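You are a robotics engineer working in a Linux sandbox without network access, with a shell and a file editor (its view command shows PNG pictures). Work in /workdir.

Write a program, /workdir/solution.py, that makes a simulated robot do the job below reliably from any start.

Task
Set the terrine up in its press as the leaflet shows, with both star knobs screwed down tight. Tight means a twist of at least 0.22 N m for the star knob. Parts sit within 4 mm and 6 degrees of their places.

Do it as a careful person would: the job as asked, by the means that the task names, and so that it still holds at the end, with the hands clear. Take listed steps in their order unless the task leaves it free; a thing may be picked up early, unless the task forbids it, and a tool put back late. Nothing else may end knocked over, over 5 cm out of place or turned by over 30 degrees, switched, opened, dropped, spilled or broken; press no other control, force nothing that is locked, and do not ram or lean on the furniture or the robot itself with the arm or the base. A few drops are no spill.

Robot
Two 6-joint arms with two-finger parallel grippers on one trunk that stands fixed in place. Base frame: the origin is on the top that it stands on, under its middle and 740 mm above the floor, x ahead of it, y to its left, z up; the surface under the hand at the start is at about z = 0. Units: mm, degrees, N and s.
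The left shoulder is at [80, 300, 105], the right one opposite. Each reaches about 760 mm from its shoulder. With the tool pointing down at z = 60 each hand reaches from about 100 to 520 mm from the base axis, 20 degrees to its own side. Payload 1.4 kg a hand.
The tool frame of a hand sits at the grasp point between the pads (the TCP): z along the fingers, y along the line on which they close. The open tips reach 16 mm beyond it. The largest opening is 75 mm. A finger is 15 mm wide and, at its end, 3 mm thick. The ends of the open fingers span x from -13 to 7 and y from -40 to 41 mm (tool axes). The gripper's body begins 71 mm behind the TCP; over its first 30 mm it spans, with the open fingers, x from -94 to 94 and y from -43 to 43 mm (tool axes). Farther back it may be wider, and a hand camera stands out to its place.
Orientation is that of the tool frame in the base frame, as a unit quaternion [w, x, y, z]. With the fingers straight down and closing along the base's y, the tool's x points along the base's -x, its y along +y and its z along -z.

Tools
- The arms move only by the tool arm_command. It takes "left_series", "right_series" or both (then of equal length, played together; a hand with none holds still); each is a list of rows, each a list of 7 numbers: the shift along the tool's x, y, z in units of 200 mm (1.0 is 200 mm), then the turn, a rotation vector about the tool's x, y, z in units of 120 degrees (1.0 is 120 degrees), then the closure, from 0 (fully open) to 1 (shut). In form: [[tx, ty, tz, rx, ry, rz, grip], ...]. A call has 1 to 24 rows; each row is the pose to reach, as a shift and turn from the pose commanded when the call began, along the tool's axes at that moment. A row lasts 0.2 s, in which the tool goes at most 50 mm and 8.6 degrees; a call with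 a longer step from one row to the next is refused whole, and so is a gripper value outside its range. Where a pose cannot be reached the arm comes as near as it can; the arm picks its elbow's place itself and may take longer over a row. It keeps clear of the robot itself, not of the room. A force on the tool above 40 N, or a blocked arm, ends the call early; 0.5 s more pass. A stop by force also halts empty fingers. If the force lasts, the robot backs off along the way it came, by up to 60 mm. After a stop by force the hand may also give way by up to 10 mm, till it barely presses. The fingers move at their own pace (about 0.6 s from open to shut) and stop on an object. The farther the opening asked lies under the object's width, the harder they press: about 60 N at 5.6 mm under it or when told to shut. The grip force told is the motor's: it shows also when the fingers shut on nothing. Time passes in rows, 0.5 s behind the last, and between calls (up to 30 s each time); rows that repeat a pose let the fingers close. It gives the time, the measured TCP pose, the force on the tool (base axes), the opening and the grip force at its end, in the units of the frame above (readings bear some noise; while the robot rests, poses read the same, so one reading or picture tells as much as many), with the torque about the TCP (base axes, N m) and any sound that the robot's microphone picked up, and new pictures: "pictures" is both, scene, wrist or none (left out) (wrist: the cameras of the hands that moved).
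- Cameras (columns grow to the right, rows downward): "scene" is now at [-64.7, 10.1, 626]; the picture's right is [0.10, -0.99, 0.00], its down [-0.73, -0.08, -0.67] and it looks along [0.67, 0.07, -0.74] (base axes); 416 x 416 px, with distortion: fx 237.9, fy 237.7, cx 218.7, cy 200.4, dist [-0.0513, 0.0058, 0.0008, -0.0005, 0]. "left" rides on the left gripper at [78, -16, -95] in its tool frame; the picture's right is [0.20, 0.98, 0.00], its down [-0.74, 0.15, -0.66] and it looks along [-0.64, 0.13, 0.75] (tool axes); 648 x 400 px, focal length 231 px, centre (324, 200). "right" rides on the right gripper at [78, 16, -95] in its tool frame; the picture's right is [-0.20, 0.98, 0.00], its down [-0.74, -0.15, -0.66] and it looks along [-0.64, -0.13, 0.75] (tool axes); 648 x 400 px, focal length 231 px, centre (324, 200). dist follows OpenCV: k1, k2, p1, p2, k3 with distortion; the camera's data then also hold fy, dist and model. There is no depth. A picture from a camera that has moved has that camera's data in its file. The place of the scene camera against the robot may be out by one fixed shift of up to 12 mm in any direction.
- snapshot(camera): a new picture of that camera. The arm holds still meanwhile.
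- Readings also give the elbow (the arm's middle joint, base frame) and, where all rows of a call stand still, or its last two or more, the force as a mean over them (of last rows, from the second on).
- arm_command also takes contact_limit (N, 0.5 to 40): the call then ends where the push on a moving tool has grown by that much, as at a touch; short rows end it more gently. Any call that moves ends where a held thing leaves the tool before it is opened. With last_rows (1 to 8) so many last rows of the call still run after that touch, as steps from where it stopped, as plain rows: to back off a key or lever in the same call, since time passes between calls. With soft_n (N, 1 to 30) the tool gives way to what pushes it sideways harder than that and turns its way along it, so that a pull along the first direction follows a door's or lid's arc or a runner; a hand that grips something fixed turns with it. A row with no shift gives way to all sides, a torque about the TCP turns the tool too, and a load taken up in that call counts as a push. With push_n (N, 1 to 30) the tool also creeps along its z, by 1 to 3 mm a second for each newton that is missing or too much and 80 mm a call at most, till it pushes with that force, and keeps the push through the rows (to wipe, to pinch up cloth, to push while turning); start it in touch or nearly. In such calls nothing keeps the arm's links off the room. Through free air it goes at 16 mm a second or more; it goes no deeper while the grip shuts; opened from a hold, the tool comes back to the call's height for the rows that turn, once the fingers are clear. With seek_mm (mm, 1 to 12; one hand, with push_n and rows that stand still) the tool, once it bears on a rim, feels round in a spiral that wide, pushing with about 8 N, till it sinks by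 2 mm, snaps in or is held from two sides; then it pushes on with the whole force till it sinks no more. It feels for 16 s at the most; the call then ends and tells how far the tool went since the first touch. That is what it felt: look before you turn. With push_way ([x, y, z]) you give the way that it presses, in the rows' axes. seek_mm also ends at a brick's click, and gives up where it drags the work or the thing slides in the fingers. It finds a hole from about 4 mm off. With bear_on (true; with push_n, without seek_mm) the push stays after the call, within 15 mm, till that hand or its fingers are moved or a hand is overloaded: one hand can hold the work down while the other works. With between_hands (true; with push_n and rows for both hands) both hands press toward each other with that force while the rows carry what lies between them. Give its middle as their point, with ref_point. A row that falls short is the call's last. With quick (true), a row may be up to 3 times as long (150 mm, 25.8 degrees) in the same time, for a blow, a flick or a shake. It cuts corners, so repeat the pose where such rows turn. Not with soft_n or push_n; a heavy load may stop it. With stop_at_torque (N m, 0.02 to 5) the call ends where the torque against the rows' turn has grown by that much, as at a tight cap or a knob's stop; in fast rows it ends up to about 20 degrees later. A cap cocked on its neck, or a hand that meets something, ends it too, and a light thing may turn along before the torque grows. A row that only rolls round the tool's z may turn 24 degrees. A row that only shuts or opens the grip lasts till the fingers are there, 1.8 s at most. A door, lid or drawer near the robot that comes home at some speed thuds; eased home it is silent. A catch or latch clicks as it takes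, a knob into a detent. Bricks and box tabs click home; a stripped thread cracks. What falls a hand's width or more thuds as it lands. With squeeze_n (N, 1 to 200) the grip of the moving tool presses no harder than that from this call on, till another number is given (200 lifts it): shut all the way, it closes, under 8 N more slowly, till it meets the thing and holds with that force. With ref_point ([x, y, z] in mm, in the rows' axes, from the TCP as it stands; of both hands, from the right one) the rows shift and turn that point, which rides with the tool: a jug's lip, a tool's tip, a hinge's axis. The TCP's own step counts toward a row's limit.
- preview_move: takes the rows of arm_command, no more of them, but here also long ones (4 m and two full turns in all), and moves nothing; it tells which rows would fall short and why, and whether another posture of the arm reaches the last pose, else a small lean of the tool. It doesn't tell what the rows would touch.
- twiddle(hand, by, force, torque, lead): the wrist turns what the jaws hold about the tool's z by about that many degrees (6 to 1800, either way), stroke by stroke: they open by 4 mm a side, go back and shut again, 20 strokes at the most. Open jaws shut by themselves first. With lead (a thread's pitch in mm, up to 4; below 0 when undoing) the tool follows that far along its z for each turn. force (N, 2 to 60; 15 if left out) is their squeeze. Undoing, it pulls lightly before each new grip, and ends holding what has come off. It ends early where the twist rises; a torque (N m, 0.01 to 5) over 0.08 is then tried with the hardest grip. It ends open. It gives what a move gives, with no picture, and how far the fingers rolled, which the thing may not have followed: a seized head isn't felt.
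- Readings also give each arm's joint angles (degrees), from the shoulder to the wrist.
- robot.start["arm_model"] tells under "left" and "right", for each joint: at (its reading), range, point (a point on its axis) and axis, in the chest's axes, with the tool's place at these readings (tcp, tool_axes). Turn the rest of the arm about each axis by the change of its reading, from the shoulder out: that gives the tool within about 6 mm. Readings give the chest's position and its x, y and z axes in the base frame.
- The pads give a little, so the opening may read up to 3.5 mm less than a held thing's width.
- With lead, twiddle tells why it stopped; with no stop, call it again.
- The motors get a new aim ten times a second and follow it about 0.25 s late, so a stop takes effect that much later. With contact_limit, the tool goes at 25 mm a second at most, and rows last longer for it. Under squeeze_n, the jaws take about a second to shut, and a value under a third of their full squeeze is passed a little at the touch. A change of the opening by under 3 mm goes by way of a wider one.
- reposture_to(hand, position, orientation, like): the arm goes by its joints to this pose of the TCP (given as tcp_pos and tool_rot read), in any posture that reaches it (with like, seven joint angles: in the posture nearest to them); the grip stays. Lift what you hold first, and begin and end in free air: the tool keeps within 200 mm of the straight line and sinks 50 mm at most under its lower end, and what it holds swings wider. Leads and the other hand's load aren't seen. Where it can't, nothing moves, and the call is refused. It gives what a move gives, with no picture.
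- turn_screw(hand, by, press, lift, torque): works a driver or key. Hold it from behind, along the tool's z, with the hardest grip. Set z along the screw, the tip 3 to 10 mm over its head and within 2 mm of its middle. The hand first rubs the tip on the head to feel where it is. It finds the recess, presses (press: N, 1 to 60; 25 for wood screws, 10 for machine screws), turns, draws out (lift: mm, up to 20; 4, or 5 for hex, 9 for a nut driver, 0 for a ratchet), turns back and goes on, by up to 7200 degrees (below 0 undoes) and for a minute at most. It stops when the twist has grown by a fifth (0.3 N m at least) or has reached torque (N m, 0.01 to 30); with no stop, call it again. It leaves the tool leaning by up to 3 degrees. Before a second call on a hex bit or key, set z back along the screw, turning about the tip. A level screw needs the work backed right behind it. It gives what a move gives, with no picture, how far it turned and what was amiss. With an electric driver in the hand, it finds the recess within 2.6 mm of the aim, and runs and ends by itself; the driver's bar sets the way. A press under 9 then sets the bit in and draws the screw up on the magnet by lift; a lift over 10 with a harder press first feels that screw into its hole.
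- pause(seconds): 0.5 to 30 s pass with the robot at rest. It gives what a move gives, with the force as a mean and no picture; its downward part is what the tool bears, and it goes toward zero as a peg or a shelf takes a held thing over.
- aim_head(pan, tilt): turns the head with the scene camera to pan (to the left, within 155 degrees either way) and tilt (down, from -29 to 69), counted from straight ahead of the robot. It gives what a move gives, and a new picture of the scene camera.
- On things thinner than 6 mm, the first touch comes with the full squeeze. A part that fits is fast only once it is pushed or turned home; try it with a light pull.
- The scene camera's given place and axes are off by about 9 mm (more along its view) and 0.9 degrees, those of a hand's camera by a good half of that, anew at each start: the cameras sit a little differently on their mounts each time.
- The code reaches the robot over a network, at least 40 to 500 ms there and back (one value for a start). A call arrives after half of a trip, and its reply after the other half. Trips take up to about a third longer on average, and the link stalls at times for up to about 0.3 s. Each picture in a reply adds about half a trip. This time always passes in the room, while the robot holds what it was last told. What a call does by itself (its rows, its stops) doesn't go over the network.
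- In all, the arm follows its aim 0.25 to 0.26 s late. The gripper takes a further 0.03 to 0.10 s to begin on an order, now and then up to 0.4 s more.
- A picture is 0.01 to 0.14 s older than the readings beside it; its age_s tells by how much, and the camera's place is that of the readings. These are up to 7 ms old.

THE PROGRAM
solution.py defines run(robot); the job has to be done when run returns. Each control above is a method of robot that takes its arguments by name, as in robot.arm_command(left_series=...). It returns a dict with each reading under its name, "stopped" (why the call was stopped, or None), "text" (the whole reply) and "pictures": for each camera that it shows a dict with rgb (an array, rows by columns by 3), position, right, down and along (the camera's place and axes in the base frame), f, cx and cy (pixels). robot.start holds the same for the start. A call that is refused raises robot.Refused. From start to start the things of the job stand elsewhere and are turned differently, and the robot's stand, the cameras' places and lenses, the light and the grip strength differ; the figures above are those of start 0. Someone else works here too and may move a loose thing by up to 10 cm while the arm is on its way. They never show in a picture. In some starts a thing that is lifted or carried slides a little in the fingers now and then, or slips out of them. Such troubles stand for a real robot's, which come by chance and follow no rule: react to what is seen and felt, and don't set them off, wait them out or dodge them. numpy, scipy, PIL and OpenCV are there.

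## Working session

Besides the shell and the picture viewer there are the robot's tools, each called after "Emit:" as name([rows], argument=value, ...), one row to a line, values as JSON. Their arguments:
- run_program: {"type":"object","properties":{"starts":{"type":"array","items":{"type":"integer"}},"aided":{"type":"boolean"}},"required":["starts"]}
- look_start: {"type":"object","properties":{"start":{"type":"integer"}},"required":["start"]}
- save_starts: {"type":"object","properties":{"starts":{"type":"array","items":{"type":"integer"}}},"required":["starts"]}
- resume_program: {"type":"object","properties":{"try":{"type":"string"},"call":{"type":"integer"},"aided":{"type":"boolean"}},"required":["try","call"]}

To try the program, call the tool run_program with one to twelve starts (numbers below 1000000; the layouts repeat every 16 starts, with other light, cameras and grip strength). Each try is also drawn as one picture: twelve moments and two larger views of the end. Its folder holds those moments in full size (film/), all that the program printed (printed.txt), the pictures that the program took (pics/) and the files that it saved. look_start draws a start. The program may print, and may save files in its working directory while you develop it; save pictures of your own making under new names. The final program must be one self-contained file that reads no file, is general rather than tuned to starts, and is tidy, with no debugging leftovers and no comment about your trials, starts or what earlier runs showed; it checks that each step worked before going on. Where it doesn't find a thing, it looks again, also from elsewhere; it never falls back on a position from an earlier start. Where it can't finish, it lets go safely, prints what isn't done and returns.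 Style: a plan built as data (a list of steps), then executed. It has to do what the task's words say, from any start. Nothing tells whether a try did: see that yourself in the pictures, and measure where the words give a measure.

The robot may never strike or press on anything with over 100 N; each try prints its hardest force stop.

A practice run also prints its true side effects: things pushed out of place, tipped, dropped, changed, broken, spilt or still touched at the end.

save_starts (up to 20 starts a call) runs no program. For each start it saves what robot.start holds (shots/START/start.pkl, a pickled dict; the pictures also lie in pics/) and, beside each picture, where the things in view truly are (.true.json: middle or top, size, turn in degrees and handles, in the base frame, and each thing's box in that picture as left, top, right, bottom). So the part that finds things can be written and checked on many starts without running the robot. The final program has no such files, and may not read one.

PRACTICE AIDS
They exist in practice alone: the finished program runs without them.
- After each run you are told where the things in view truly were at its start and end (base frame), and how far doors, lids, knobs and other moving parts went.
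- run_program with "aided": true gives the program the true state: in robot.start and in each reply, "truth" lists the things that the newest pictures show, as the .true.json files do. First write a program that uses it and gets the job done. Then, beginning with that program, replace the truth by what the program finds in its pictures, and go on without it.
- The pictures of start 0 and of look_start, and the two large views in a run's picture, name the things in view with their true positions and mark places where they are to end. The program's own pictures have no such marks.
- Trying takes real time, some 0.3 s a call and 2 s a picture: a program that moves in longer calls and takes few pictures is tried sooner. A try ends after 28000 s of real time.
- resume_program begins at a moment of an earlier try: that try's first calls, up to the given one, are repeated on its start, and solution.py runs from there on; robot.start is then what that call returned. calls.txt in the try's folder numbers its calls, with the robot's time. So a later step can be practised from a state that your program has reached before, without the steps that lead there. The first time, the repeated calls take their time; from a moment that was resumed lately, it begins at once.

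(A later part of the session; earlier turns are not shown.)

```bash
cd /workdir && for s in 57 60 62; do echo "=== $s"; grep -nE "STRESS|PRINT" runs/023_start$s/say.txt | cut -c1-150 | tail -16; done; sed -n 462,520p runs/023_start49/say.txt | cut -c1-200
```

```text
=== 57
240:[171] PRINT To place the plate: stress drop.
352:[241] STRESS drop block [354.1 -66.5  35.3] share 1.0
353:[243] PRINT To place the block: stress drop.
373:[259] PRINT To place the block: the block is not where it was thought to be.
482:[320] PRINT To place the block: the block cannot be brought to its place.
489:[323] PRINT To place the block: the block cannot be brought to its place.
527:[338] PRINT To place the block: the block cannot be brought to its place.
534:[340] PRINT To place the block: the block cannot be brought to its place.
541:[342] PRINT To place the block: the block cannot be brought to its place.
579:[355] PRINT To place the block: the block cannot be brought to its place.
586:[357] PRINT To place the block: the block cannot be brought to its place.
593:[359] PRINT To place the block: the block cannot be brought to its place.
631:[372] PRINT To place the block: the block cannot be brought to its place.
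638:[374] PRINT To place the block: the block cannot be brought to its place.
639:[378] PRINT Not done: place the block, place the bar.
640:[378] PRINT real 1753 cpu 254
=== 60
202:[134] PRINT To place the plate: stress drop.
265:[205] PRINT To place the plate: the plate is not seen to sit well.
307:[232] STRESS drop block [ 425.8 -133.5   40.7] share 1.0
308:[234] PRINT To place the block: stress drop.
385:[278] PRINT To place the block: the block cannot be brought to its place.
392:[281] PRINT To place the block: the block cannot be brought to its place.
430:[294] PRINT To place the block: the block cannot be brought to its place.
437:[296] PRINT To place the block: the block cannot be brought to its place.
444:[298] PRINT To place the block: the block cannot be brought to its place.
482:[311] PRINT To place the block: the block cannot be brought to its place.
489:[313] PRINT To place the block: the block cannot be brought to its place.
496:[315] PRINT To place the block: the block cannot be brought to its place.
534:[329] PRINT To place the block: the block cannot be brought to its place.
541:[331] PRINT To place the block: the block cannot be brought to its place.
542:[336] PRINT Not done: place the block, place the bar.
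543:[336] PRINT real 1466 cpu 199
=== 62
233:[143] STRESS drop plate [466.4  28.6  80.7] share 0.12
234:[145] PRINT To place the plate: stress drop.
279:[184] STRESS drop block [ 209.6 -190.3   43.2] share 1.0
280:[186] PRINT To place the block: stress drop.
357:[228] PRINT To place the block: the block cannot be brought to its place.
364:[231] PRINT To place the block: the block cannot be brought to its place.
402:[244] PRINT To place the block: the block cannot be brought to its place.
409:[246] PRINT To place the block: the block cannot be brought to its place.
416:[248] PRINT To place the block: the block cannot be brought to its place.
454:[261] PRINT To place the block: the block cannot be brought to its place.
461:[263] PRINT To place the block: the block cannot be brought to its place.
468:[265] PRINT To place the block: the block cannot be brought to its place.
506:[278] PRINT To place the block: the block cannot be brought to its place.
513:[280] PRINT To place the block: the block cannot be brought to its place.
514:[285] PRINT Not done: place the block, place the bar.
515:[285] PRINT real 1313 cpu 201
[373] STRESS drop bar [ 366.3 -122.7   79.8] share 0.11
[375] PRINT To place the bar: stress drop.
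[383]    obs head press OK s0.61 l568 [ 0.  -0.2 -0.3  0.3 -0.   0. ] alone s0.57 [-0. -0. -0.  0. -0. -0.] at [ 457.9 -226.3   66.8] err [-1.1 -6.3 -0.2] yaw -0.2 tilt 0
[383]    obs head press OK s0.66 l707 [ 0.2 -0.2 -0.4  0.4 -0.  -0. ] alone s0.60 [-0.1 -0.   0.   0.  -0.  -0. ] at [ 457.8 -226.3   66.8] err [-1.2 -6.3 -0.2] yaw -0.2 tilt 0
[383]    obs head press OK s0.62 l569 [0.2 0.1 0.1 0.3 0.  0. ] alone s0.58 [-0.  0.  0.  0. -0.  0.] at [ 457.9 -226.4   66.8] err [-1.1 -6.4 -0.2] yaw -0.2 tilt 0
[383] ADOPT bar 1.27 (array([ 694.7, -495.5,   -0. ]), 155, 0) 1.36[ 695 -495    0] 1.33[ 580 -170    3] 1.30[538 642   0] 1.24[ 580 -170    4] 1.22[ 690 -492    6]
[383]    obs head bar OK s0.67 l29 [ 0.3  0.  -0.   0.   0.   0.1] at [ 694.4 -495.4    6. ] err [ 326.4 -376.4  -11. ] yaw 60.5 tilt 0
[383]    obs head bar none None None at [ 694.4 -495.4    6. ] err [ 326.4 -376.4  -11. ] yaw 60.5 tilt 0
[383]    obs head bar OK s0.58 l37 [ 0.3 -1.4 -0.   0.   0.   0.9] at [ 694.7 -493.9    6. ] err [ 326.7 -374.9  -11. ] yaw 61.4 tilt 0
[383] CHOOSE bar inf None 0.0s
[383] RELAY inf (array([360., 180.]), 15) 0.5s
[383] CHOOSE bar inf None 0.0s
[383] RELAY inf (array([330., 240.]), 150) 0.5s
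[383] CHOOSE bar inf None 0.0s
[383] RELAY inf (array([390., 120.]), 150) 0.5s
[383] PRINT To place the bar: the bar cannot be brought to its place.
[389]    obs right fingers* OK s0.91 l806 [-0.8  2.1  4.7 -0.3 -0.2  0.1] at [ 397.9 -294.3  173.8]
[390]    obs right press OK s0.78 l2201 [ 3.2  7.6  4.2  1.8 -1.8 -0.1] alone s0.79 [ 0.  -0.4  0.4 -0.2 -0.   0. ] at [ 457.8 -226.1   66.8] err [-1.2 -6.1 -0.2] yaw -0.5 tilt 0
[392]    obs right press OK s0.78 l2200 [ 3.2  7.6  4.3  1.8 -1.8 -0.1] alone s0.79 [ 0.  -0.4  0.4 -0.2 -0.   0. ] at [ 457.8 -226.1   66.8] err [-1.2 -6.1 -0.2] yaw -0.5 tilt 0
[392]    obs right press OK s0.71 l1705 [-0.4  1.1  4.4  0.7 -0.2  0.3] alone s0.63 [-0.1 -0.4  0.5  0.1 -0.1 -0. ] at [ 457.2 -226.5   66.8] err [-1.8 -6.5 -0.2] yaw -0.4 tilt 0
[392]    obs right press OK s0.71 l1705 [ 1.8  8.1 14.7  2.5 -1.5  0. ] alone s0.62 [-0.  -0.2  0.4  0.1 -0.  -0.1] at [ 457.6 -226.3   66.8] err [-1.4 -6.3 -0.2] yaw -0.6 tilt 0
[392]    obs right press OK s0.78 l2200 [-0.3 -0.8 -5.1 -0.5 -0.1 -0.3] alone s0.79 [-0.  -0.3  0.4 -0.3  0.   0. ] at [ 457.2 -226.5   66.8] err [-1.8 -6.5 -0.2] yaw -0.4 tilt 0
[394]    obs right press OK s0.78 l2201 [ 3.2  7.6  4.3  1.8 -1.8 -0.1] alone s0.79 [ 0.  -0.4  0.4 -0.2 -0.   0. ] at [ 457.8 -226.1   66.8] err [-1.2 -6.1 -0.2] yaw -0.5 tilt 0
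[394]    obs right press OK s0.71 l1705 [-0.4  1.1  4.4  0.7 -0.2  0.3] alone s0.62 [-0.1 -0.4  0.5  0.1 -0.1 -0. ] at [ 457.2 -226.5   66.8] err [-1.8 -6.5 -0.2] yaw -0.4 tilt 0
[394]    obs right press OK s0.74 l1750 [ 1.4 -0.7 -2.3 -0.1 -0.1  0.5] alone s0.75 [ 0.1 -0.4  0.1  0.   0.1 -0. ] at [ 457.1 -226.7   66.8] err [-1.9 -6.7 -0.2] yaw -0.0 tilt 0
[394]    obs right press OK s0.71 l1705 [ 1.8  8.1 14.7  2.4 -1.5  0. ] alone s0.63 [-0.  -0.2  0.4  0.1 -0.  -0.1] at [ 457.6 -226.3   66.8] err [-1.4 -6.3 -0.2] yaw -0.6 tilt 0
[394]    obs right press OK s0.74 l1752 [ 0.8 -3.3 -5.8 -0.8  0.3  0.6] alone s0.75 [ 0.1 -0.3  0.1 -0.   0.2 -0.1] at [ 457.1 -226.7   66.8] err [-1.9 -6.7 -0.2] yaw -0.1 tilt 0
[394]    obs right press OK s0.78 l2200 [-1.2 -0.3 -0.9 -0.1  0.2 -0.6] alone s0.79 [-0.  -0.4  0.4 -0.2  0.  -0. ] at [ 457.1 -226.7   66.8] err [-1.9 -6.7 -0.2] yaw -0.1 tilt 0
[394]    obs right press OK s0.74 l1751 [ 6.4  1.4  2.3  0.8 -2.2  0.7] alone s0.75 [ 0.  -0.3  0.2 -0.1 -0.  -0.1] at [ 457.8 -226.5   66.8] err [-1.2 -6.5 -0.2] yaw -0.3 tilt 0
[394]    obs right press OK s0.78 l2200 [-1.9  6.7  1.   1.  -0.4 -1.2] alone s0.79 [-0.  -0.4  0.4 -0.2 -0.1  0. ] at [ 457.2 -226.7   66.8] err [-1.8 -6.7 -0.2] yaw -0.0 tilt 0
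[394]    obs right press OK s0.71 l1708 [-1.1  0.8  1.5  0.3 -0.3  0.2] alone s0.62 [-0.1 -0.3  0.4  0.  -0.1  0. ] at [ 457.1 -226.7   66.8] err [-1.9 -6.7 -0.2] yaw -0.2 tilt 0
[396]    obs right press OK s0.78 l2201 [ 3.1  7.6  4.2  1.8 -1.8 -0.1] alone s0.79 [ 0.  -0.4  0.4 -0.2 -0.   0. ] at [ 457.8 -226.1   66.8] err [-1.2 -6.1 -0.2] yaw -0.5 tilt 0
[396]    obs right press OK s0.71 l1705 [-0.4  1.1  4.4  0.7 -0.2  0.3] alone s0.63 [-0.1 -0.4  0.5  0.1 -0.1 -0. ] at [ 457.2 -226.5   66.8] err [-1.8 -6.5 -0.2] yaw -0.4 tilt 0
[396]    obs right press OK s0.74 l1750 [ 1.4 -0.7 -2.3 -0.1 -0.1  0.5] alone s0.75 [ 0.1 -0.4  0.1  0.   0.1 -0. ] at [ 457.1 -226.7   66.8] err [-1.9 -6.7 -0.2] yaw -0.1 tilt 0
[396]    obs right press OK s0.74 l1619 [-2.9  1.7  0.4 -0.  -0.1 -0.5] alone s0.64 [-0.4 -0.2  0.5 -0.1 -0.3 -0.2] at [ 456.7 -226.7   66.8] err [-2.3 -6.7 -0.2] yaw -0.5 tilt 0
[396]    obs right press OK s0.71 l1705 [ 1.8  8.1 14.7  2.4 -1.5 -0. ] alone s0.62 [-0.  -0.2  0.4  0.1 -0.  -0.1] at [ 457.6 -226.3   66.8] err [-1.4 -6.3 -0.2] yaw -0.6 tilt 0
[396]    obs right press OK s0.74 l1752 [ 0.8 -3.3 -5.8 -0.8  0.3  0.6] alone s0.75 [ 0.1 -0.3  0.1 -0.   0.2 -0.1] at [ 457.1 -226.7   66.8] err [-1.9 -6.7 -0.2] yaw -0.1 tilt 0
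[396]    obs right press OK s0.74 l1620 [-3.7  1.2 -0.4 -0.  -0.  -0.7] alone s0.65 [-0.3 -0.2  0.6 -0.  -0.2 -0.2] at [ 456.5 -226.8   66.8] err [-2.5 -6.8 -0.2] yaw -0.4 tilt 0
[396]    obs right press OK s0.78 l2203 [-0.9 -1.1  1.7  0.1  0.4 -0. ] alone s0.79 [ 0.  -0.4  0.5 -0.2  0.2 -0. ] at [ 456.7 -226.7   66.8] err [-2.3 -6.7 -0.2] yaw -0.5 tilt 0
[396]    obs right press OK s0.74 l1751 [ 6.4  1.4  2.3  0.8 -2.2  0.7] alone s0.75 [ 0.1 -0.3  0.2 -0.1 -0.  -0.1] at [ 457.8 -226.5   66.8] err [-1.2 -6.5 -0.2] yaw -0.3 tilt 0
[396]    obs right press OK s0.74 l1620 [-12.4   9.    6.7   2.4   1.   -1.3] alone s0.65 [-0.2 -0.3  0.5 -0.1 -0.2 -0.2] at [ 456.5 -226.7   66.8] err [-2.5 -6.7 -0.2] yaw -0.5 tilt 0
[396]    obs right press OK s0.78 l2204 [-0.9 -1.1  1.7  0.2  0.4  0.1] alone s0.79 [ 0.  -0.5  0.5 -0.2  0.1  0. ] at [ 456.7 -226.6   66.8] err [-2.3 -6.6 -0.2] yaw -0.6 tilt 0
[396]    obs right press OK s0.71 l1703 [-0.2  0.8 -0.2  0.4 -0.2  0.4] alone s0.63 [-0.1 -0.3  0.3  0.1 -0.   0. ] at [ 456.7 -226.7   66.8] err [-2.3 -6.7 -0.2] yaw -0.5 tilt 0
[396]    obs right press OK s0.74 l1605 [-10.3  12.8  14.1   3.    0.1  -0.5] alone s0.65 [-0.1 -0.2  0.5  0.3 -0.2 -0. ] at [ 457.5 -225.9   66.8] err [-1.5 -5.9 -0.2] yaw -0.6 tilt 0
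[396]    obs right press OK s0.78 l2203 [ 5.1 -1.4 -0.8  0.3  0.2  0.3] alone s0.79 [ 0.  -0.4  0.5 -0.4  0.2  0.1] at [ 456.9 -226.6   66.8] err [-2.1 -6.6 -0.2] yaw -0.7 tilt 0
[396]    obs right press OK s0.71 l1703 [ 0.4  0.3 -0.3  0.3 -0.3  0.4] alone s0.63 [-0.1 -0.3  0.3  0.1 -0.   0. ] at [ 456.8 -226.7   66.8] err [-2.2 -6.7 -0.2] yaw -0.6 tilt 0
[396]    obs right press OK s0.74 l1750 [ 0.2 -0.4 -3.  -0.2 -0.   0.6] alone s0.75 [ 0.1 -0.4  0.1  0.   0.1 -0. ] at [ 456.7 -226.8   66.8] err [-2.3 -6.8 -0.2] yaw -0.4 tilt 0
[396] CHOOSE bar inf None 0.0s
[396] RELAY inf (array([180., 150.]), 60) 0.5s
[396] CHOOSE bar inf None 0.0s
[396] RELAY inf (array([ 210., -480.]), 105) 0.5s
[396] CHOOSE bar inf None 0.0s
[396] RELAY inf (array([210., 180.]), 75) 0.5s
[396] PRINT To place the bar: the bar cannot be brought to its place.
[398] CHOOSE bar inf None 0.0s
[398] RELAY inf (array([210.,  90.]), 0) 0.5s
[398] CHOOSE bar inf None 0.0s
[398] RELAY inf (array([480., 210.]), 150) 0.5s
[398] CHOOSE bar inf None 0.0s
```

```bash
cd /workdir && cat src/g_planner.py src/b_parts.py
```

```text
# ---------------------------------------------------------------- choosing how to take a part

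# A grip: the point (x, y) between the pads, the height of the finger tips, the direction of the tool,
# the width of what is gripped, the opening to come with, and how much less it is liked than the best one.
Grip = namedtuple("Grip", "x y height yaw width opening cost")
# A part: its weight in N, how far it may lean when carried, how many turns leave it the same, its grips,
# how far the tool may be tilted, how far the fingers may be rolled against its sides when they take it,
# and the share of its edges that a good view from near shows.
Part = namedtuple("Part", "weight lean turns grips tilt rolls match")
PARTS = {
    "tray": Part(1.0, 15, 2, [Grip(x, s * 41.25, 5.5, 0, 2.5, 28, abs(x) / 4) for s in ENDS for x in (0, -20, 20)],
                 48, (0, -5, 5), 0.57),
    "mould": Part(4.6, 10, 2, [Grip(x, 0, 28, 0, 56, 75, abs(x) / 2) for x in (0, -12, 12, -24, 24)],
                  48, (0, -6, 6, -12, 12, -18, 18, -24, 24, -30, 30), 0.62),
    "plate": Part(0.8, 20, 2, [Grip(x, 0, 14, 0, 14, 44, abs(x) / 3) for x in (0, -7, 7)]
                  + [Grip(0, 0, 20, 90, 36, 52, 10)], 48, (0, -6, 6, -12, 12), 0.53),
    "block": Part(0.2, 15, 24, [Grip(0, 0, 14, 0, 25, 56, 0)], 78, (0,), 0.68),
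    "bar": Part(2.4, 12, 2, [Grip(0, 0, 1, 0, 28, 46, 0)], 36, (0, -4, 4, -8, 8, -12, 12), 0.6),
    "knob": Part(0.2, 15, 5, [Grip(2, 0, 7, yaw, 40, 68, 0) for yaw in (90, 270)], 42, (0,), 0.5),
}
STROKE, FIRST_STROKE = 72, 90  # how far a knob is turned at a time
Grasps = namedtuple("Grasps", "grips reaches holds costs")
Choice = namedtuple("Choice", "cost arm grip reach hold")
NO_CHOICE = Choice(np.inf, None, None, None, None)


def turns(count):
    return turn(Z, np.arange(count) * 360 / count)


def backed(tool, far):
    """The tool drawn back along its fingers and up."""
    return shift(z=0.45 * far) @ tool @ shift(z=-0.65 * far)


def grasps(kind):
    """For each way to take a part: its grip, the tool's pose on it before and after lifting, and a cost."""
    part, found = PARTS[kind], []
    for grip, roll, tilt in product(part.grips, part.rolls, range(-part.tilt, part.tilt + 1, 6)):
        hold = turn(Z, grip.yaw) @ turn(Y, -tilt) @ DOWN
        pad = put(hold, np.array([(-3.0, 0, 4)]))[0]
        hold[:3, 3] = grip.x - pad[0], grip.y - pad[1], grip.height - put(hold, FINGER_TIP)[:, 2].min()
        pivot = shift(grip.x, grip.y, grip.height + 4) @ turn(Z, grip.yaw)
        reach = pivot @ turn(X, roll) @ inv(pivot) @ hold
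        reach[2, 3] += max(0, 1 + grip.opening / 2 * abs(np.sin(np.radians(roll))) - grip.height)
        balls = hand_balls(1, grip.opening)
        if (SHAPES[kind].distance(put(reach, balls[:, :3])) - balls[:, 3]).min() > FINE:
            flat_view = max(0, 1 - (hold @ lens(1))[2, 3] / 90)
            found.append((grip, reach, hold, grip.cost + (tilt / 17) ** 2 + 1.8 * abs(roll) + 25 * flat_view))
    grips, *rest = zip(*found)
    return Grasps(grips, *map(np.array, rest))


class Planner:
    """Picks arms, grasps and places to stand."""

    def __init__(self, room, arms):
        self.room, self.arms, self.whim = room, arms, 0.0
        self.grasps = {kind: grasps(kind) for kind in PARTS}

    def viewpoints(self, arm, centre, count):
        """Postures, far apart, from which the hand's camera sees a point above the fingers."""
        draw = RANDOM.uniform((-180, -55, -30, -0.4, -0.55, 220), (180, 20, 30, 0.4, -0.3, 360), (4000, 6)).T
        tools = turn(Z, draw[0]) @ turn(Y, draw[1]) @ turn(X, draw[2]) @ DOWN
        rays = np.c_[draw[3], draw[4], np.ones(4000)]
        rays *= (draw[5] / norm(rays, axis=1))[:, None]
        tools[:, :3, 3] = centre - put(tools @ arm.lens(), rays[:, None])[:, 0]
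        q = arm.solve(tools)
        q = q[(leeway(q) > 6) & (tools[:, 2, 3] > 110) & (abs(q[:, 0]) < 100) & (q[:, 1] > -35)][:300]
        q = q[self.room.gaps(arm, q, WIDEST) >= 40] if len(q) else q
        if not len(q):
            return []
        chosen = [q[norm(q - arm.q, axis=1).argmin()]]
        while len(chosen) < count:
            apart = np.min([norm((q - other) * (1, 1.5, 1.5, 1.5, 1.5, 0.4), axis=1) for other in chosen], 0)
            chosen.append(q[np.argsort(apart)[int(0.9 * len(q))]])
        return chosen

    def best_ways(self, arm, thing, ways, stages, openings, slack=0):
        """For each grasp: its least cost and the turn of the part that gives it.

        Each stage of the move holds tool poses, by grasp and turn, and their give.
        """
        poses, give = zip(*stages)
        tools, openings = np.stack(poses, 2), np.array(openings)
        cost = np.empty(tools.shape[:2])
        for opening in set(openings):
            some = openings == opening
            cost[some] = self.room.rate(arm, tools[some], opening, [thing], give, slack)
        cost += RANDOM.uniform(0, self.whim, cost.shape)
        return cost.min(1), ways[cost.argmin(1)]

    def taking(self, arm, thing, grips, reaches):
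        ways = turns(thing.part.turns)
        tools = thing.place() @ ways @ reaches[:, None]
        stages = [(tools, 0), (shift(z=25) @ tools, 7), (backed(tools, 65), 18)]
        return self.best_ways(arm, thing, ways, stages, [grip.opening for grip in grips])

    def giving(self, arm, thing, pose, entry, grips, holds, slack=0):
        screwed = thing.kind == "knob" and entry > 0
        ways = turns(40 if screwed else thing.part.turns)
        tools = [pose @ turn(Z, -angle) @ ways @ holds[:, None] for angle in range(0, 1 + screwed * FIRST_STROKE, 45)]
        stages = [(tool, 0) for tool in tools] + [(backed(tools[-1], 40), 18)]
        stages.append((shift(z=entry + 14) @ tools[0], 12 if thing.kind == "bar" else 5))
        return self.best_ways(arm, thing, ways, stages, [min(grip.width + 14, WIDEST) for grip in grips], slack)

    def choose(self, thing, goal, entry):
        """The best way to carry a thing to a goal in one go."""
        (grips, reaches, holds, costs), best = self.grasps[thing.kind], NO_CHOICE
        for arm in self.arms:
            taking, ways = self.taking(arm, thing, grips, reaches)
            able = np.flatnonzero(np.isfinite(taking))
            if len(able):
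                total = (costs + taking)[able] + 3 * arm.parked
                total += self.giving(arm, thing, goal, entry, [grips[i] for i in able], holds[able])[0]
                i = able[total.argmin()]
                if total.min() < best.cost:
                    best = Choice(total.min(), arm, grips[i], ways[i] @ reaches[i], ways[i] @ holds[i])
        return best

    def turning(self, knob):
        """The best way to work a knob that is on its stud."""
        (grips, reaches, _, costs), ways, best = self.grasps[knob.kind], turns(knob.part.turns), NO_CHOICE
        tools = [knob.place() @ turn(Z, -share * STROKE) @ ways @ reaches[:, None] for share in (0, 0.5, 1)]
        stages = [(tool, 0) for tool in tools] + [(backed(tools[0], 40), 18)]
        for arm in self.arms:
            cost, way = self.best_ways(arm, knob, ways, stages, [56] * len(grips))
            cost += costs + 8 * arm.parked
            i = cost.argmin()
            if cost[i] < best.cost:
                best = Choice(cost[i], arm, grips[i], way[i] @ reaches[i], None)
        return best

    def free_spots(self, thing):
        """Poses on the table at which a thing would stand clear of everything else."""
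        yaws = np.arange(0, 180, 15) if thing.part.turns == 2 else np.zeros(1)
        x, y, yaw = np.meshgrid(np.arange(150, 500, 30), np.arange(-480, 500, 30), yaws)
        spots = shift(x.ravel(), y.ravel()) @ turn(Z, yaw.ravel())
        balls = thing.shape.balls()
        points = put(spots, balls[:, :3])
        gaps = np.min([self.room.clearance(arm, points, balls[:, 3], [thing], table=False) for arm in self.arms], 0)
        return RANDOM.permutation(spots[gaps > 18])[:500]

    def spot_costs(self, arm, thing, spots, grips, holds, costs):
        """For each spot: the least cost of having the thing there in one of the best of these grasps."""
        total = np.full(len(spots), np.inf)
        for i in np.argsort(costs)[:10]:
            if np.isfinite(costs[i]):
                tools = spots[:, None] @ turns(min(thing.part.turns, 8)) @ holds[i]
                stages = np.stack([tools, backed(tools, 65)], 2)
                cost = self.room.rate(arm, stages, grips[i].opening, [thing], (0, 18))
                total = np.minimum(total, costs[i] + cost.min(1))
        return total + norm(spots[:, :2, 3] - thing.place()[:2, 3], axis=1) / 200

    def relay(self, thing, goal, entry):
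        """A spot on the table to which one grasp takes a thing, and from which another takes it to its goal."""
        (grips, reaches, holds, costs), spots = self.grasps[thing.kind], self.free_spots(thing)
        there = onward = np.full(len(spots), np.inf)
        for arm in self.arms:
            taking = costs + self.taking(arm, thing, grips, reaches)[0]
            giving = costs + self.giving(arm, thing, goal, entry, grips, holds)[0]
            there = np.minimum(there, self.spot_costs(arm, thing, spots, grips, holds, taking))
            onward = np.minimum(onward, self.spot_costs(arm, thing, spots, grips, holds, giving))
        return min(zip(there + onward, spots), key=lambda pair: pair[0], default=(np.inf, None))

    def resting_place(self, arm):
        """A spot on the table for what an arm holds."""
        spots = shift(z=arm.overhang()) @ self.free_spots(arm.load)
        costs = self.spot_costs(arm, arm.load, spots, [arm.grasp.grip], [inv(arm.load.pose)], [0])
        if not np.isfinite(costs).any():
            raise Trouble(f"there is no room to put the {arm.load.kind} down")
        return spots[costs.argmin()]


# ---------------------------------------------------------------- models of the parts

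LIGHT, DARK, BLUE, ORANGE, METAL, COOL = range(6)  # what an edge has on its inner side
ALWAYS, FAR, NEAR = 0, -1, 1  # the side of a part on which an edge shows


def outline(a, b, r, x=0.0, step=2.5):
    """Points round a rounded rectangle of half sizes a, b, counter-clockwise and evenly spaced."""
    angles = np.radians(np.linspace(0, 90, 12) + np.arange(0, 360, 90)[:, None])
    centres = np.array([(1, 1), (-1, 1), (-1, -1), (1, -1)]) * (a - r, b - r) + (x, 0)
    loop = (centres[:, None] + r * np.stack([np.cos(angles), np.sin(angles)], -1)).reshape(-1, 2)
    loop = np.vstack([loop, loop[:1]])
    way = np.r_[0, np.cumsum(norm(np.diff(loop, axis=0), axis=1))]
    marks = np.linspace(0, way[-1], max(16, int(way[-1] / step)), endpoint=False)
    return np.stack([np.interp(marks, way, loop[:, 0]), np.interp(marks, way, loop[:, 1])], -1)


def circle(r, x=0.0):
    return outline(r, r, r, x, 2.0)


def rod(a, b, r, low, high, contrast, x=0.0, y=0.0):
    return outline(a, b, r, x, 0.5) + (0, y), low, high, contrast


def prism(a, b, r, low, high, x=0.0, y=0.0):
    """An upright prism on a rounded rectangle."""
    return x, y, a, b, r, low, high


def walls(a, b, thick, high):
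    return ([prism(a, thick / 2, 1, 0, high, y=s * (b - thick / 2)) for s in (-1, 1)]
            + [prism(thick / 2, b, 1, 0, high, x=s * (a - thick / 2)) for s in (-1, 1)])


class Shape:
    """The solid prisms of a part and the edges that a camera sees of it.

    loops: (points, height, contrast, side), where reversed points bound a hole.
    rods: upright prisms that show their two flanks.
    """

    def __init__(self, prisms, loops, rods=()):
        self.prisms, self.rods = np.array(prisms, float), rods
        self.height = self.prisms[:, 6].max()
        self.half = (abs(self.prisms[:, :2]) + self.prisms[:, 2:4]).max(0)
        loops_in_space = [np.c_[xy, np.full(len(xy), z)] for xy, z, _, _ in loops]
        self.points = np.vstack(loops_in_space)
        self.runs = np.vstack([(np.roll(loop, -1, 0) - np.roll(loop, 1, 0)) / 2 for loop in loops_in_space])
        self.contrasts, self.sides = (np.concatenate([np.full(len(loop[0]), loop[k]) for loop in loops])
                                      for k in (2, 3))
        self.corners = np.array([(x + i * a * k, y + j * b * k, z) for x, y, a, b, r, *heights in prisms
                                 for k in [1 - 0.3 * r / max(a, b)]
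                                 for i in (-1, 1) for j in (-1, 1) for z in heights])

    def edges(self, eye):
        """Points on the edges seen from the eye, the stretch that each stands for, and their contrasts."""
        facing = np.sign((np.cross(self.runs, (0, 0, 1)) * (eye - self.points)).sum(1))
        shown = (self.sides == ALWAYS) | (self.sides == facing)
        found = [(self.points[shown], self.runs[shown], self.contrasts[shown])]
        for ring, low, high, contrast in self.rods:
            count = int((high - low) / 2.5)
            heights = low + (high - low) * (np.arange(count) + 0.5) / count
            sight = (ring - eye[:2]) @ (1, 1j)
            bearings = np.angle(sight / sight.mean())
            for s in ENDS if np.ptp(bearings) < 3 else ():
                found.append((np.c_[np.tile(ring[(s * bearings).argmin()], (count, 1)), heights],
                              np.tile((0, 0, s * (high - low) / count), (count, 1)), np.full(count, contrast)))
        points, runs, contrasts = map(np.concatenate, zip(*found))
        outline_only = np.isin(contrasts, (DARK, BLUE))[:, None]
        shown = ~self.hides(eye, points + (points - eye) * outline_only, -0.7 - 0.09 * self.prisms[:, 4:5])
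        return points[shown], runs[shown], contrasts[shown]

    def hides(self, eye, points, grow=0.8):
        """Which points lie behind the part, when it is grown by so much."""
        x, y, a, b, r, low, high = self.prisms.T
        root = np.sqrt(0.5)
        axes = np.array([(1, 0, 0), (0, 1, 0), (root, root, 0), (root, -root, 0), (0, 0, 1)])
        slant = (a + b - 2 * r) * root + r
        half = np.c_[a, b, slant, slant, (high - low) / 2] + grow
        middle = (np.c_[x, y, (low + high) / 2] - eye) @ axes.T
        pace = 1 / ((points - eye) @ axes.T + 1e-9)[:, None]
        enter, leave = middle * pace - half * abs(pace), middle * pace + half * abs(pace)
        return (np.maximum(enter.max(-1), 0) < np.minimum(leave.min(-1), 1)).any(1)

    def distance(self, points):
        x, y, a, b, r, low, high = self.prisms.T
        u, v = abs(points[..., :1] - x) - (a - r), abs(points[..., 1:2] - y) - (b - r)
        flat = np.hypot(np.maximum(u, 0), np.maximum(v, 0)) + np.minimum(np.maximum(u, v), 0) - r
        tall = abs(points[..., 2:] - (low + high) / 2) - (high - low) / 2
        return (np.hypot(np.maximum(flat, 0), np.maximum(tall, 0)) + np.minimum(np.maximum(flat, tall), 0)).min(-1)

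    def balls(self):
        """Balls that fill the underside of the part, for when it is carried."""
        r = min(7, self.height / 2)
        spots = [np.linspace(r - half, half - r, 1 + int(np.ceil((half - r) / 10))) for half in self.half]
        return np.array([(x, y, r, r) for x in spots[0] for y in spots[1]])


STUD_X, STUD_TOP, RING_X = 118.1, 133.7, 48.0
ENDS = (-1, 1)
STAR = np.array([(18.9 + 2.37 * np.cos(5 * a)) * np.array([np.cos(a), np.sin(a)])
                 for a in np.radians(np.arange(0, 360, 6))])
LOBES = 14.7 * np.array([(np.cos(a), np.sin(a)) for a in np.radians(np.arange(0, 360, 72))])
CARD, CARD_SLOPE = outline(215, 76.5, 1, step=6), np.sqrt(3)  # a leaflet leans back on its struts

SHAPES = {
    "press": Shape(
        [prism(135, 58, 1, 0, 10)]
        + [prism(r, r, r, low, high, s * STUD_X) for s in ENDS for r, low, high in ((7, 10, 110), (4, 110, STUD_TOP))],
        [(outline(135, 57.75, 1), 10, METAL, ALWAYS)]
        + [(circle(r, s * STUD_X), z, METAL, FAR) for s in ENDS for r, z in ((7, 110.2), (3.8, STUD_TOP))],
        [rod(r, r, r, low, high, METAL, s * STUD_X)
         for s in ENDS for r, low, high in ((7, 10, 110), (3.8, 110, STUD_TOP))]),
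    "tray": Shape(
        [prism(95, 42.5, 8, 0, 3)] + walls(92, 42.5, 2.5, 20)[:2] + walls(95, 39.5, 2.5, 20)[2:],
        [(outline(95, 42.4, 8), 20, LIGHT, ALWAYS), (outline(92.3, 40, 5.8)[::-1], 20.3, LIGHT, ALWAYS)]),
    "mould": Shape(
        [prism(80, 27.7, 5, 0, 45)] + walls(78.5, 27.7, 3.5, 60)[:2] + walls(80, 26, 3.5, 60)[2:],
        [(outline(80, 27.65, 4.9), 60, ORANGE, FAR), (outline(76.95, 24.05, 2)[::-1], 59.3, ORANGE, FAR),
         (outline(79.3, 27, 4.9), 0, ORANGE, NEAR)]),
    "plate": Shape(
        [prism(75.5, 23.5, 2, 0, 9), prism(18, 7, 1.5, 9, 36)]
        + [prism(17.4, 17.4, 17.4, 9, 17.2, s * RING_X) for s in ENDS],
        [(outline(75.2, 23.3, 2), 9, LIGHT, NEAR), (outline(75.2, 23.3, 2), 9, METAL, FAR),
         (outline(75.1, 23.1, 2), 2.6, METAL, NEAR), (outline(17.5, 6.65, 1.5), 35.9, METAL, FAR)]
        + [(ring, 17.3, LIGHT, side) for s in ENDS for ring, side in (
            (circle(17.35, s * RING_X), ALWAYS), (circle(14.5, s * RING_X)[::-1], FAR),
            (circle(15, s * RING_X)[::-1], NEAR))],
        [rod(75.2, 23.3, 2, 3, 9, METAL), rod(17.5, 6.65, 1.5, 9, 35, METAL)]),
    "block": Shape(
        [prism(12.2, 12.2, 12.2, 0, 40)],
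        [(circle(11.7), 39.9, BLUE, FAR), (circle(12.17), 0.6, BLUE, NEAR)], [rod(12.15, 12.15, 12.15, 2, 36, BLUE)]),
    "bar": Shape(
        [prism(133, 14, 5, 0, 12)],
        [(outline(133, 14, 5), 11.9, METAL, ALWAYS)]
        + [(circle(4.25, s * STUD_X)[::-1], 11.7, METAL, ALWAYS) for s in ENDS]),
    "knob": Shape(
        [prism(16, 16, 16, 11, 23.7), prism(11.1, 11.1, 11.1, 0, 11)]
        + [prism(6.5, 6.5, 6.5, 11, 23.7, x, y) for x, y in LOBES],
        [(STAR, 23.7, DARK, FAR), (STAR, 11, DARK, NEAR), (circle(11.1), -0.3, DARK, NEAR),
         (circle(5.25)[::-1], 23.7, LIGHT, ALWAYS)],
        [rod(11.1, 11.1, 11.1, 0, 11, DARK)] + [rod(6.5, 6.5, 6.5, 11, 23.7, DARK, x, y) for x, y in LOBES]),
    "leaflet": Shape(
        [prism(215, (190 - y) / 2, 1, 0, y * CARD_SLOPE, y=(190 + y) / 2 - 20) for y in np.linspace(13, 153, 12)],
        [(CARD + (0, 56.5), (CARD[:, 1] + 76.5) * CARD_SLOPE, LIGHT, ALWAYS)]),
}


class Fingers:
    """The silhouette of a hand's fingers, to be fitted like a Shape."""

    def __init__(self, side, width):
        points, runs = [], []
        for finger, corners in FINGER_OUTLINES:
            corners = (np.array(corners) + (0, finger * width / 2, 0)) * (1, side, 1)
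            for start, end in zip(corners, corners[1:]):
                shares = np.linspace(0.15, 0.85, 2 + int(norm(end - start) / 3))[:, None]
                points.append(start + (end - start) * shares)
                runs.append(np.tile(side * (end - start) / len(shares), (len(shares), 1)))
        self.points, self.runs = np.vstack(points), np.vstack(runs)

    def edges(self, eye):
        return self.points, self.runs, np.full(len(self.points), DARK)


def in_sight(eye, points, solids):
    """Which points none of the solids, each a shape and its pose, hides from the eye."""
    shown = np.ones(len(points), bool)
    for shape, pose in solids:
        shown[shown] = ~shape.hides(put(inv(pose), eye[None])[0], put(inv(pose), points[shown]))
    return shown


class Stack:
    """Solids that rest on each other, to be fitted like one Shape."""

    def __init__(self, solids):
        self.solids = solids

    def edges(self, eye):
        found = []
        for i, (shape, pose) in enumerate(self.solids):
            points, runs, contrasts = shape.edges(put(inv(pose), eye[None])[0])
            points, runs = put(pose, points), runs @ pose[:3, :3].T
            shown = in_sight(eye, points, self.solids[:i] + self.solids[i + 1:])
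            found.append((points[shown], runs[shown], contrasts[shown]))
        return map(np.concatenate, zip(*found))
```

```bash
cd /workdir && sed -n 352,490p runs/023_start57/say.txt | grep -vE "obs (left|right) press|mv " | cut -c1-220 | head -70
```

```text
[241] STRESS drop block [354.1 -66.5  35.3] share 1.0
[243] PRINT To place the block: stress drop.
[252]    obs head press OK s0.62 l953 [ 0.2  0.6 -0.   0.3 -0.1  0. ] alone s0.77 [-0.1 -0.3 -0.   0.  -0.   0. ] at [316.7 119.6  66.8] err [ 3.7  2.6 -0.2] yaw 0.2 tilt 0
[252]    obs head press OK s0.61 l953 [0.1 0.2 0.2 0.3 0.  0.1] alone s0.72 [-0.2 -0.3 -0.   0.  -0.   0. ] at [316.6 119.7  66.8] err [ 3.6  2.7 -0.2] yaw 0.3 tilt 0
[252]    obs head press OK s0.65 l1127 [ 0.2  0.4 -0.   0.2  0.2  0. ] alone s0.78 [-0.1 -0.2  0.   0.   0.  -0. ] at [316.6 119.7  66.8] err [ 3.6  2.7 -0.2] yaw 0.3 tilt 0
[252] ADOPT block 1.27 (array([ 159. , -232.2,   -0. ]), -180, 0) 1.84[ 159 -232    0] 1.78[ 159 -232    0] 1.77[ 159 -232    0] 1.61[ 159 -232    0] 1.61[ 159 -232    0]
[252]    obs head block OK s0.96 l42 [ 0.1 -0.1 -0.   0.   0.  -0. ] at [ 158.9 -232.1   20. ] err [ 5.9 -0.1 -0. ] yaw 2.0 tilt 0
[252]    obs head block OK s0.96 l55 [-0.1  0.1  0.   0.   0.   0. ] at [ 159.  -232.2   20. ] err [ 6.  -0.2 -0. ] yaw 2.0 tilt 0
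[252]    obs head block OK s0.96 l39 [ 0. -0. -0.  0.  0.  0.] at [ 158.9 -232.1   20. ] err [ 5.9 -0.1 -0. ] yaw 2.0 tilt 0
[252] ADOPT block 1.27 (array([ 335.1, -114.1,   12.2]), -108, 90) 1.28[ 335 -114   12] 1.28[348 -76  12] 1.28[348 -76  12] 1.25[347 -76  12] 1.22[ 334 -115   12]
[252]    obs head block OK s0.90 l39 [-0.  -0.1  0.1  0.1  0.  -0. ] at [341.2 -94.9  12.2] err [ 6.2  2.1 -0.8] yaw 3.2 tilt 90
[252]    obs head block OK s0.95 l45 [ 0.   0.  -0.  -0.1  0.  -0. ] at [341.3 -95.   12.2] err [ 6.3  2.  -0.8] yaw 4.6 tilt 90
[252]    obs head block OK s0.88 l27 [-0.  -0.1 -0.  -0.2  0.   0. ] at [341.2 -95.   12.2] err [ 6.2  2.  -0.8] yaw 3.3 tilt 90
[252] ADOPT bar 1.27 (array([130.1, 100.9,   0. ]), -67, 0) 1.66[130 101   0] 1.65[130 101   0] 1.63[130 101   0] 1.61[130 101   0] 1.61[130 101   0]
[252]    obs head bar OK s0.96 l266 [-0. -0.  0. -0.  0. -0.] at [130.  100.9   6. ] err [3.  2.9 0. ] yaw 0.3 tilt 0
[252]    obs head bar OK s0.96 l257 [ 0.  0.  0. -0. -0. -0.] at [130.  100.9   6. ] err [3.  2.9 0. ] yaw 0.3 tilt 0
[252]    obs head bar OK s0.95 l329 [-0.  -0.1  0.   0.   0.  -0. ] at [130.  100.9   6. ] err [3.  2.9 0. ] yaw 0.3 tilt 0
[252] CHOOSE block 24.7 ('right', (0, 0, 14, 0), array([-18.8,  18.8,  88.6])) 0.1s
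[252] CHOOSE block inf None 0.0s
[257]    obs right block OK s0.81 l100 [-1.1  0.5  0.2 -0.   0.2  0. ] wide s0.81 at [ 159.1 -232.2   20. ] err [ 6.1 -0.2 -0. ] yaw 2.0 tilt 0
[259]    obs right block none s0.59 l122 [-0.4 -0.4  0.4 -0.1  0.  -0. ] wide s0.57 at [ 159.1 -232.2   20. ] err [ 6.1 -0.2 -0. ] yaw 2.0 tilt 0
[259] PRINT To place the block: the block is not where it was thought to be.
[267]    obs head press OK s0.63 l956 [0.3 0.4 0.1 0.2 0.  0. ] alone s0.77 [ 0.1 -0.   0.  -0.   0.  -0. ] at [316.7 119.7  66.8] err [ 3.7  2.7 -0.2] yaw 0.3 tilt 0
[267]    obs head press OK s0.61 l954 [0.2 0.2 0.2 0.3 0.1 0.1] alone s0.73 [-0.1 -0.1 -0.1  0.  -0.  -0. ] at [316.6 119.7  66.8] err [ 3.6  2.7 -0.2] yaw 0.3 tilt 0
[267]    obs head press OK s0.66 l1127 [ 0.2  0.4 -0.1  0.3  0.2  0. ] alone s0.79 [-0.1 -0.1  0.   0.   0.  -0. ] at [316.6 119.7  66.8] err [ 3.6  2.7 -0.2] yaw 0.3 tilt 0
[267] ADOPT block 1.27 (array([ 334.9, -114. ,   12.2]), -109, 90) 1.61[ 335 -114   12] 1.58[ 335 -114   12] 1.54[ 159 -232    0] 1.53[ 334 -114   12] 1.48[ 159 -232    0]
[267]    obs head block OK s0.93 l39 [-0.1 -0.2  0.1  0.2  0.5  0. ] at [341.1 -94.8  12.5] err [ 6.1  2.2 -0.5] yaw 1.9 tilt 90
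[267]    obs head block OK s0.96 l46 [ 0.1 -0.  -0.1 -0.   0.3  0. ] at [341.1 -94.9  12.7] err [ 6.1  2.1 -0.3] yaw 2.2 tilt 90
[267]    obs head block OK s0.87 l29 [-0.1 -0.2 -0.  -0.1  0.2  0. ] at [340.9 -94.9  12.7] err [ 5.9  2.1 -0.3] yaw 2.5 tilt 90
[267] ADOPT block 1.27 (array([ 159.1, -232.2,   -0. ]), -180, 0) 1.54[ 159 -232    0] 1.48[ 159 -232    0] 1.46[ 159 -232    0] 1.15[ 150 -222   12] 1.10[ 150 -222   12]
[267]    obs head block OK s0.96 l42 [ 0.2 -0.1 -0.   0.   0.  -0. ] at [ 158.9 -232.1   20. ] err [ 5.9 -0.1 -0. ] yaw 2.0 tilt 0
[267]    obs head block OK s0.96 l55 [-0.1  0.1  0.   0.  -0.   0. ] at [ 159.  -232.2   20. ] err [ 6.  -0.2 -0. ] yaw 2.0 tilt 0
[267]    obs head block OK s0.96 l39 [ 0.1 -0.1 -0.   0.   0.   0. ] at [ 158.9 -232.1   20. ] err [ 5.9 -0.1 -0. ] yaw 2.0 tilt 0
[267] ADOPT bar 1.27 (array([130.1, 100.9,   0. ]), -67, 0) 1.66[130 101   0] 1.65[130 101   0] 1.63[130 101   0] 1.61[130 101   0] 1.60[130 101   0]
[267]    obs head bar OK s0.96 l266 [-0. -0.  0. -0.  0. -0.] at [130.1 100.9   6. ] err [3.1 2.9 0. ] yaw 0.3 tilt 0
[267]    obs head bar OK s0.95 l257 [ 0.1  0.   0.  -0.  -0.   0. ] at [130.1 100.8   6. ] err [3.1 2.8 0. ] yaw 0.3 tilt 0
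[267]    obs head bar OK s0.94 l329 [-0.1 -0.1  0.1  0.   0.  -0. ] at [130.  100.9   6. ] err [3.  2.9 0. ] yaw 0.3 tilt 0
[271]    obs left fingers* OK s0.81 l803 [-5.6 -0.1  1.  -0.3 -0.2 -0.1] at [318.1 151.4 144. ]
[278] CHOOSE block inf None 0.0s
[278] CHOOSE block 26.11 ('right', (0, 0, 14, 0), array([  37.4,    0. , -176.1])) 0.1s
[285]    obs right fingers* OK s0.95 l822 [-0.9  3.8  4.1 -0.2 -0.2 -0.2] at [299.  -58.2 192.1]
[295]    obs right block OK s0.87 l100 [ 6.3  0.2  0.5  0.1 -0.4 -0.3] at [ 158.5 -232.1   20. ] err [ 5.5 -0.1  0. ] yaw 2.1 tilt 0
[297]    obs right block OK s0.72 l124 [ 0.9 -0.7  0.5  0.1 -0.1 -0.1] wide s0.74 wide s0.81 at [ 158.4 -232.    20. ] err [ 5.4 -0.   0. ] yaw 2.1 tilt 0
[303]    obs right block* OK s0.78 l75 [ 1.7 -0.1  0.3 -0.1 -1.5 -0. ] wide s0.81 wide s0.81 wide s0.79 at [ 158.  -232.3   44.7] err [ 6.  -1.3  0.7] yaw 1.9 tilt 0
[306]    obs right plate OK s0.71 l737 [ 2.5  0.3  0.5 -0.1 -0.2 -0.3] wide s0.72 at [316.5 121.1  78.1] err [3.5 4.1 0.1] yaw 1.2 tilt 0
[306]    obs right block* OK s0.59 l72 [ 0.8  0.1  0.3  0.1 -1.1  0. ] wide s0.64 wide s0.64 at [314.6 170.4 109.7] err [ 1.6  3.4 -1.3] yaw 1.5 tilt 1
[309]    obs right plate OK s0.70 l758 [ 0.6  0.1  0.1  0.   0.  -0.1] wide s0.70 at [316.5 120.7  78.1] err [3.5 3.7 0.1] yaw 1.0 tilt 0
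[309]    obs right block* OK s0.46 l74 [-0.3 -0.   0.2  0.   0.2 -0. ] wide s0.51 wide s0.53 at [311.5 168.7 105.4] err [ 1.5  2.7 -0.6] yaw 1.5 tilt 2
[320]    obs right plate OK s0.74 l1040 [ 0.3 -0.5 -0.1 -0.2 -0.1  0.2] wide s0.74 at [316.3 120.4  78.1] err [3.3 3.4 0.1] yaw 1.2 tilt 0
[320]    obs right block OK s0.76 l85 [-1.1  0.9  2.1 -0.2 -0.2  0.1] wide s0.76 at [313.  168.2  91.3] err [3.  3.2 1.3] yaw 2.0 tilt 0
[320]    SEAT block True [-47.9  -0.9  71.4] yaw 90.3 tilt 0.0
[320] CHOOSE block inf None 0.0s
[320] RELAY inf (array([ 150., -120.]), 0) 1.2s
[320] CHOOSE block inf None 0.0s
[320] RELAY inf (array([ 480., -210.]), 0) 1.1s
[320] CHOOSE block inf None 0.0s
[320] RELAY inf (array([ 420., -150.]), 0) 1.1s
[320] PRINT To place the block: the block cannot be brought to its place.
[323] CHOOSE block inf None 0.0s
[323] RELAY inf (array([ 300., -210.]), 0) 1.0s
[323] CHOOSE block inf None 0.0s
[323] RELAY inf (array([180., 330.]), 0) 1.1s
[323] CHOOSE block inf None 0.0s
[323] RELAY inf (array([ 330., -120.]), 0) 1.1s
[323] PRINT To place the block: the block cannot be brought to its place.
[330]    obs right fingers* OK s0.92 l815 [-0.8  3.9  3.9 -0.2 -0.2 -0.1] at [268.6   0.6 237.8]
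```

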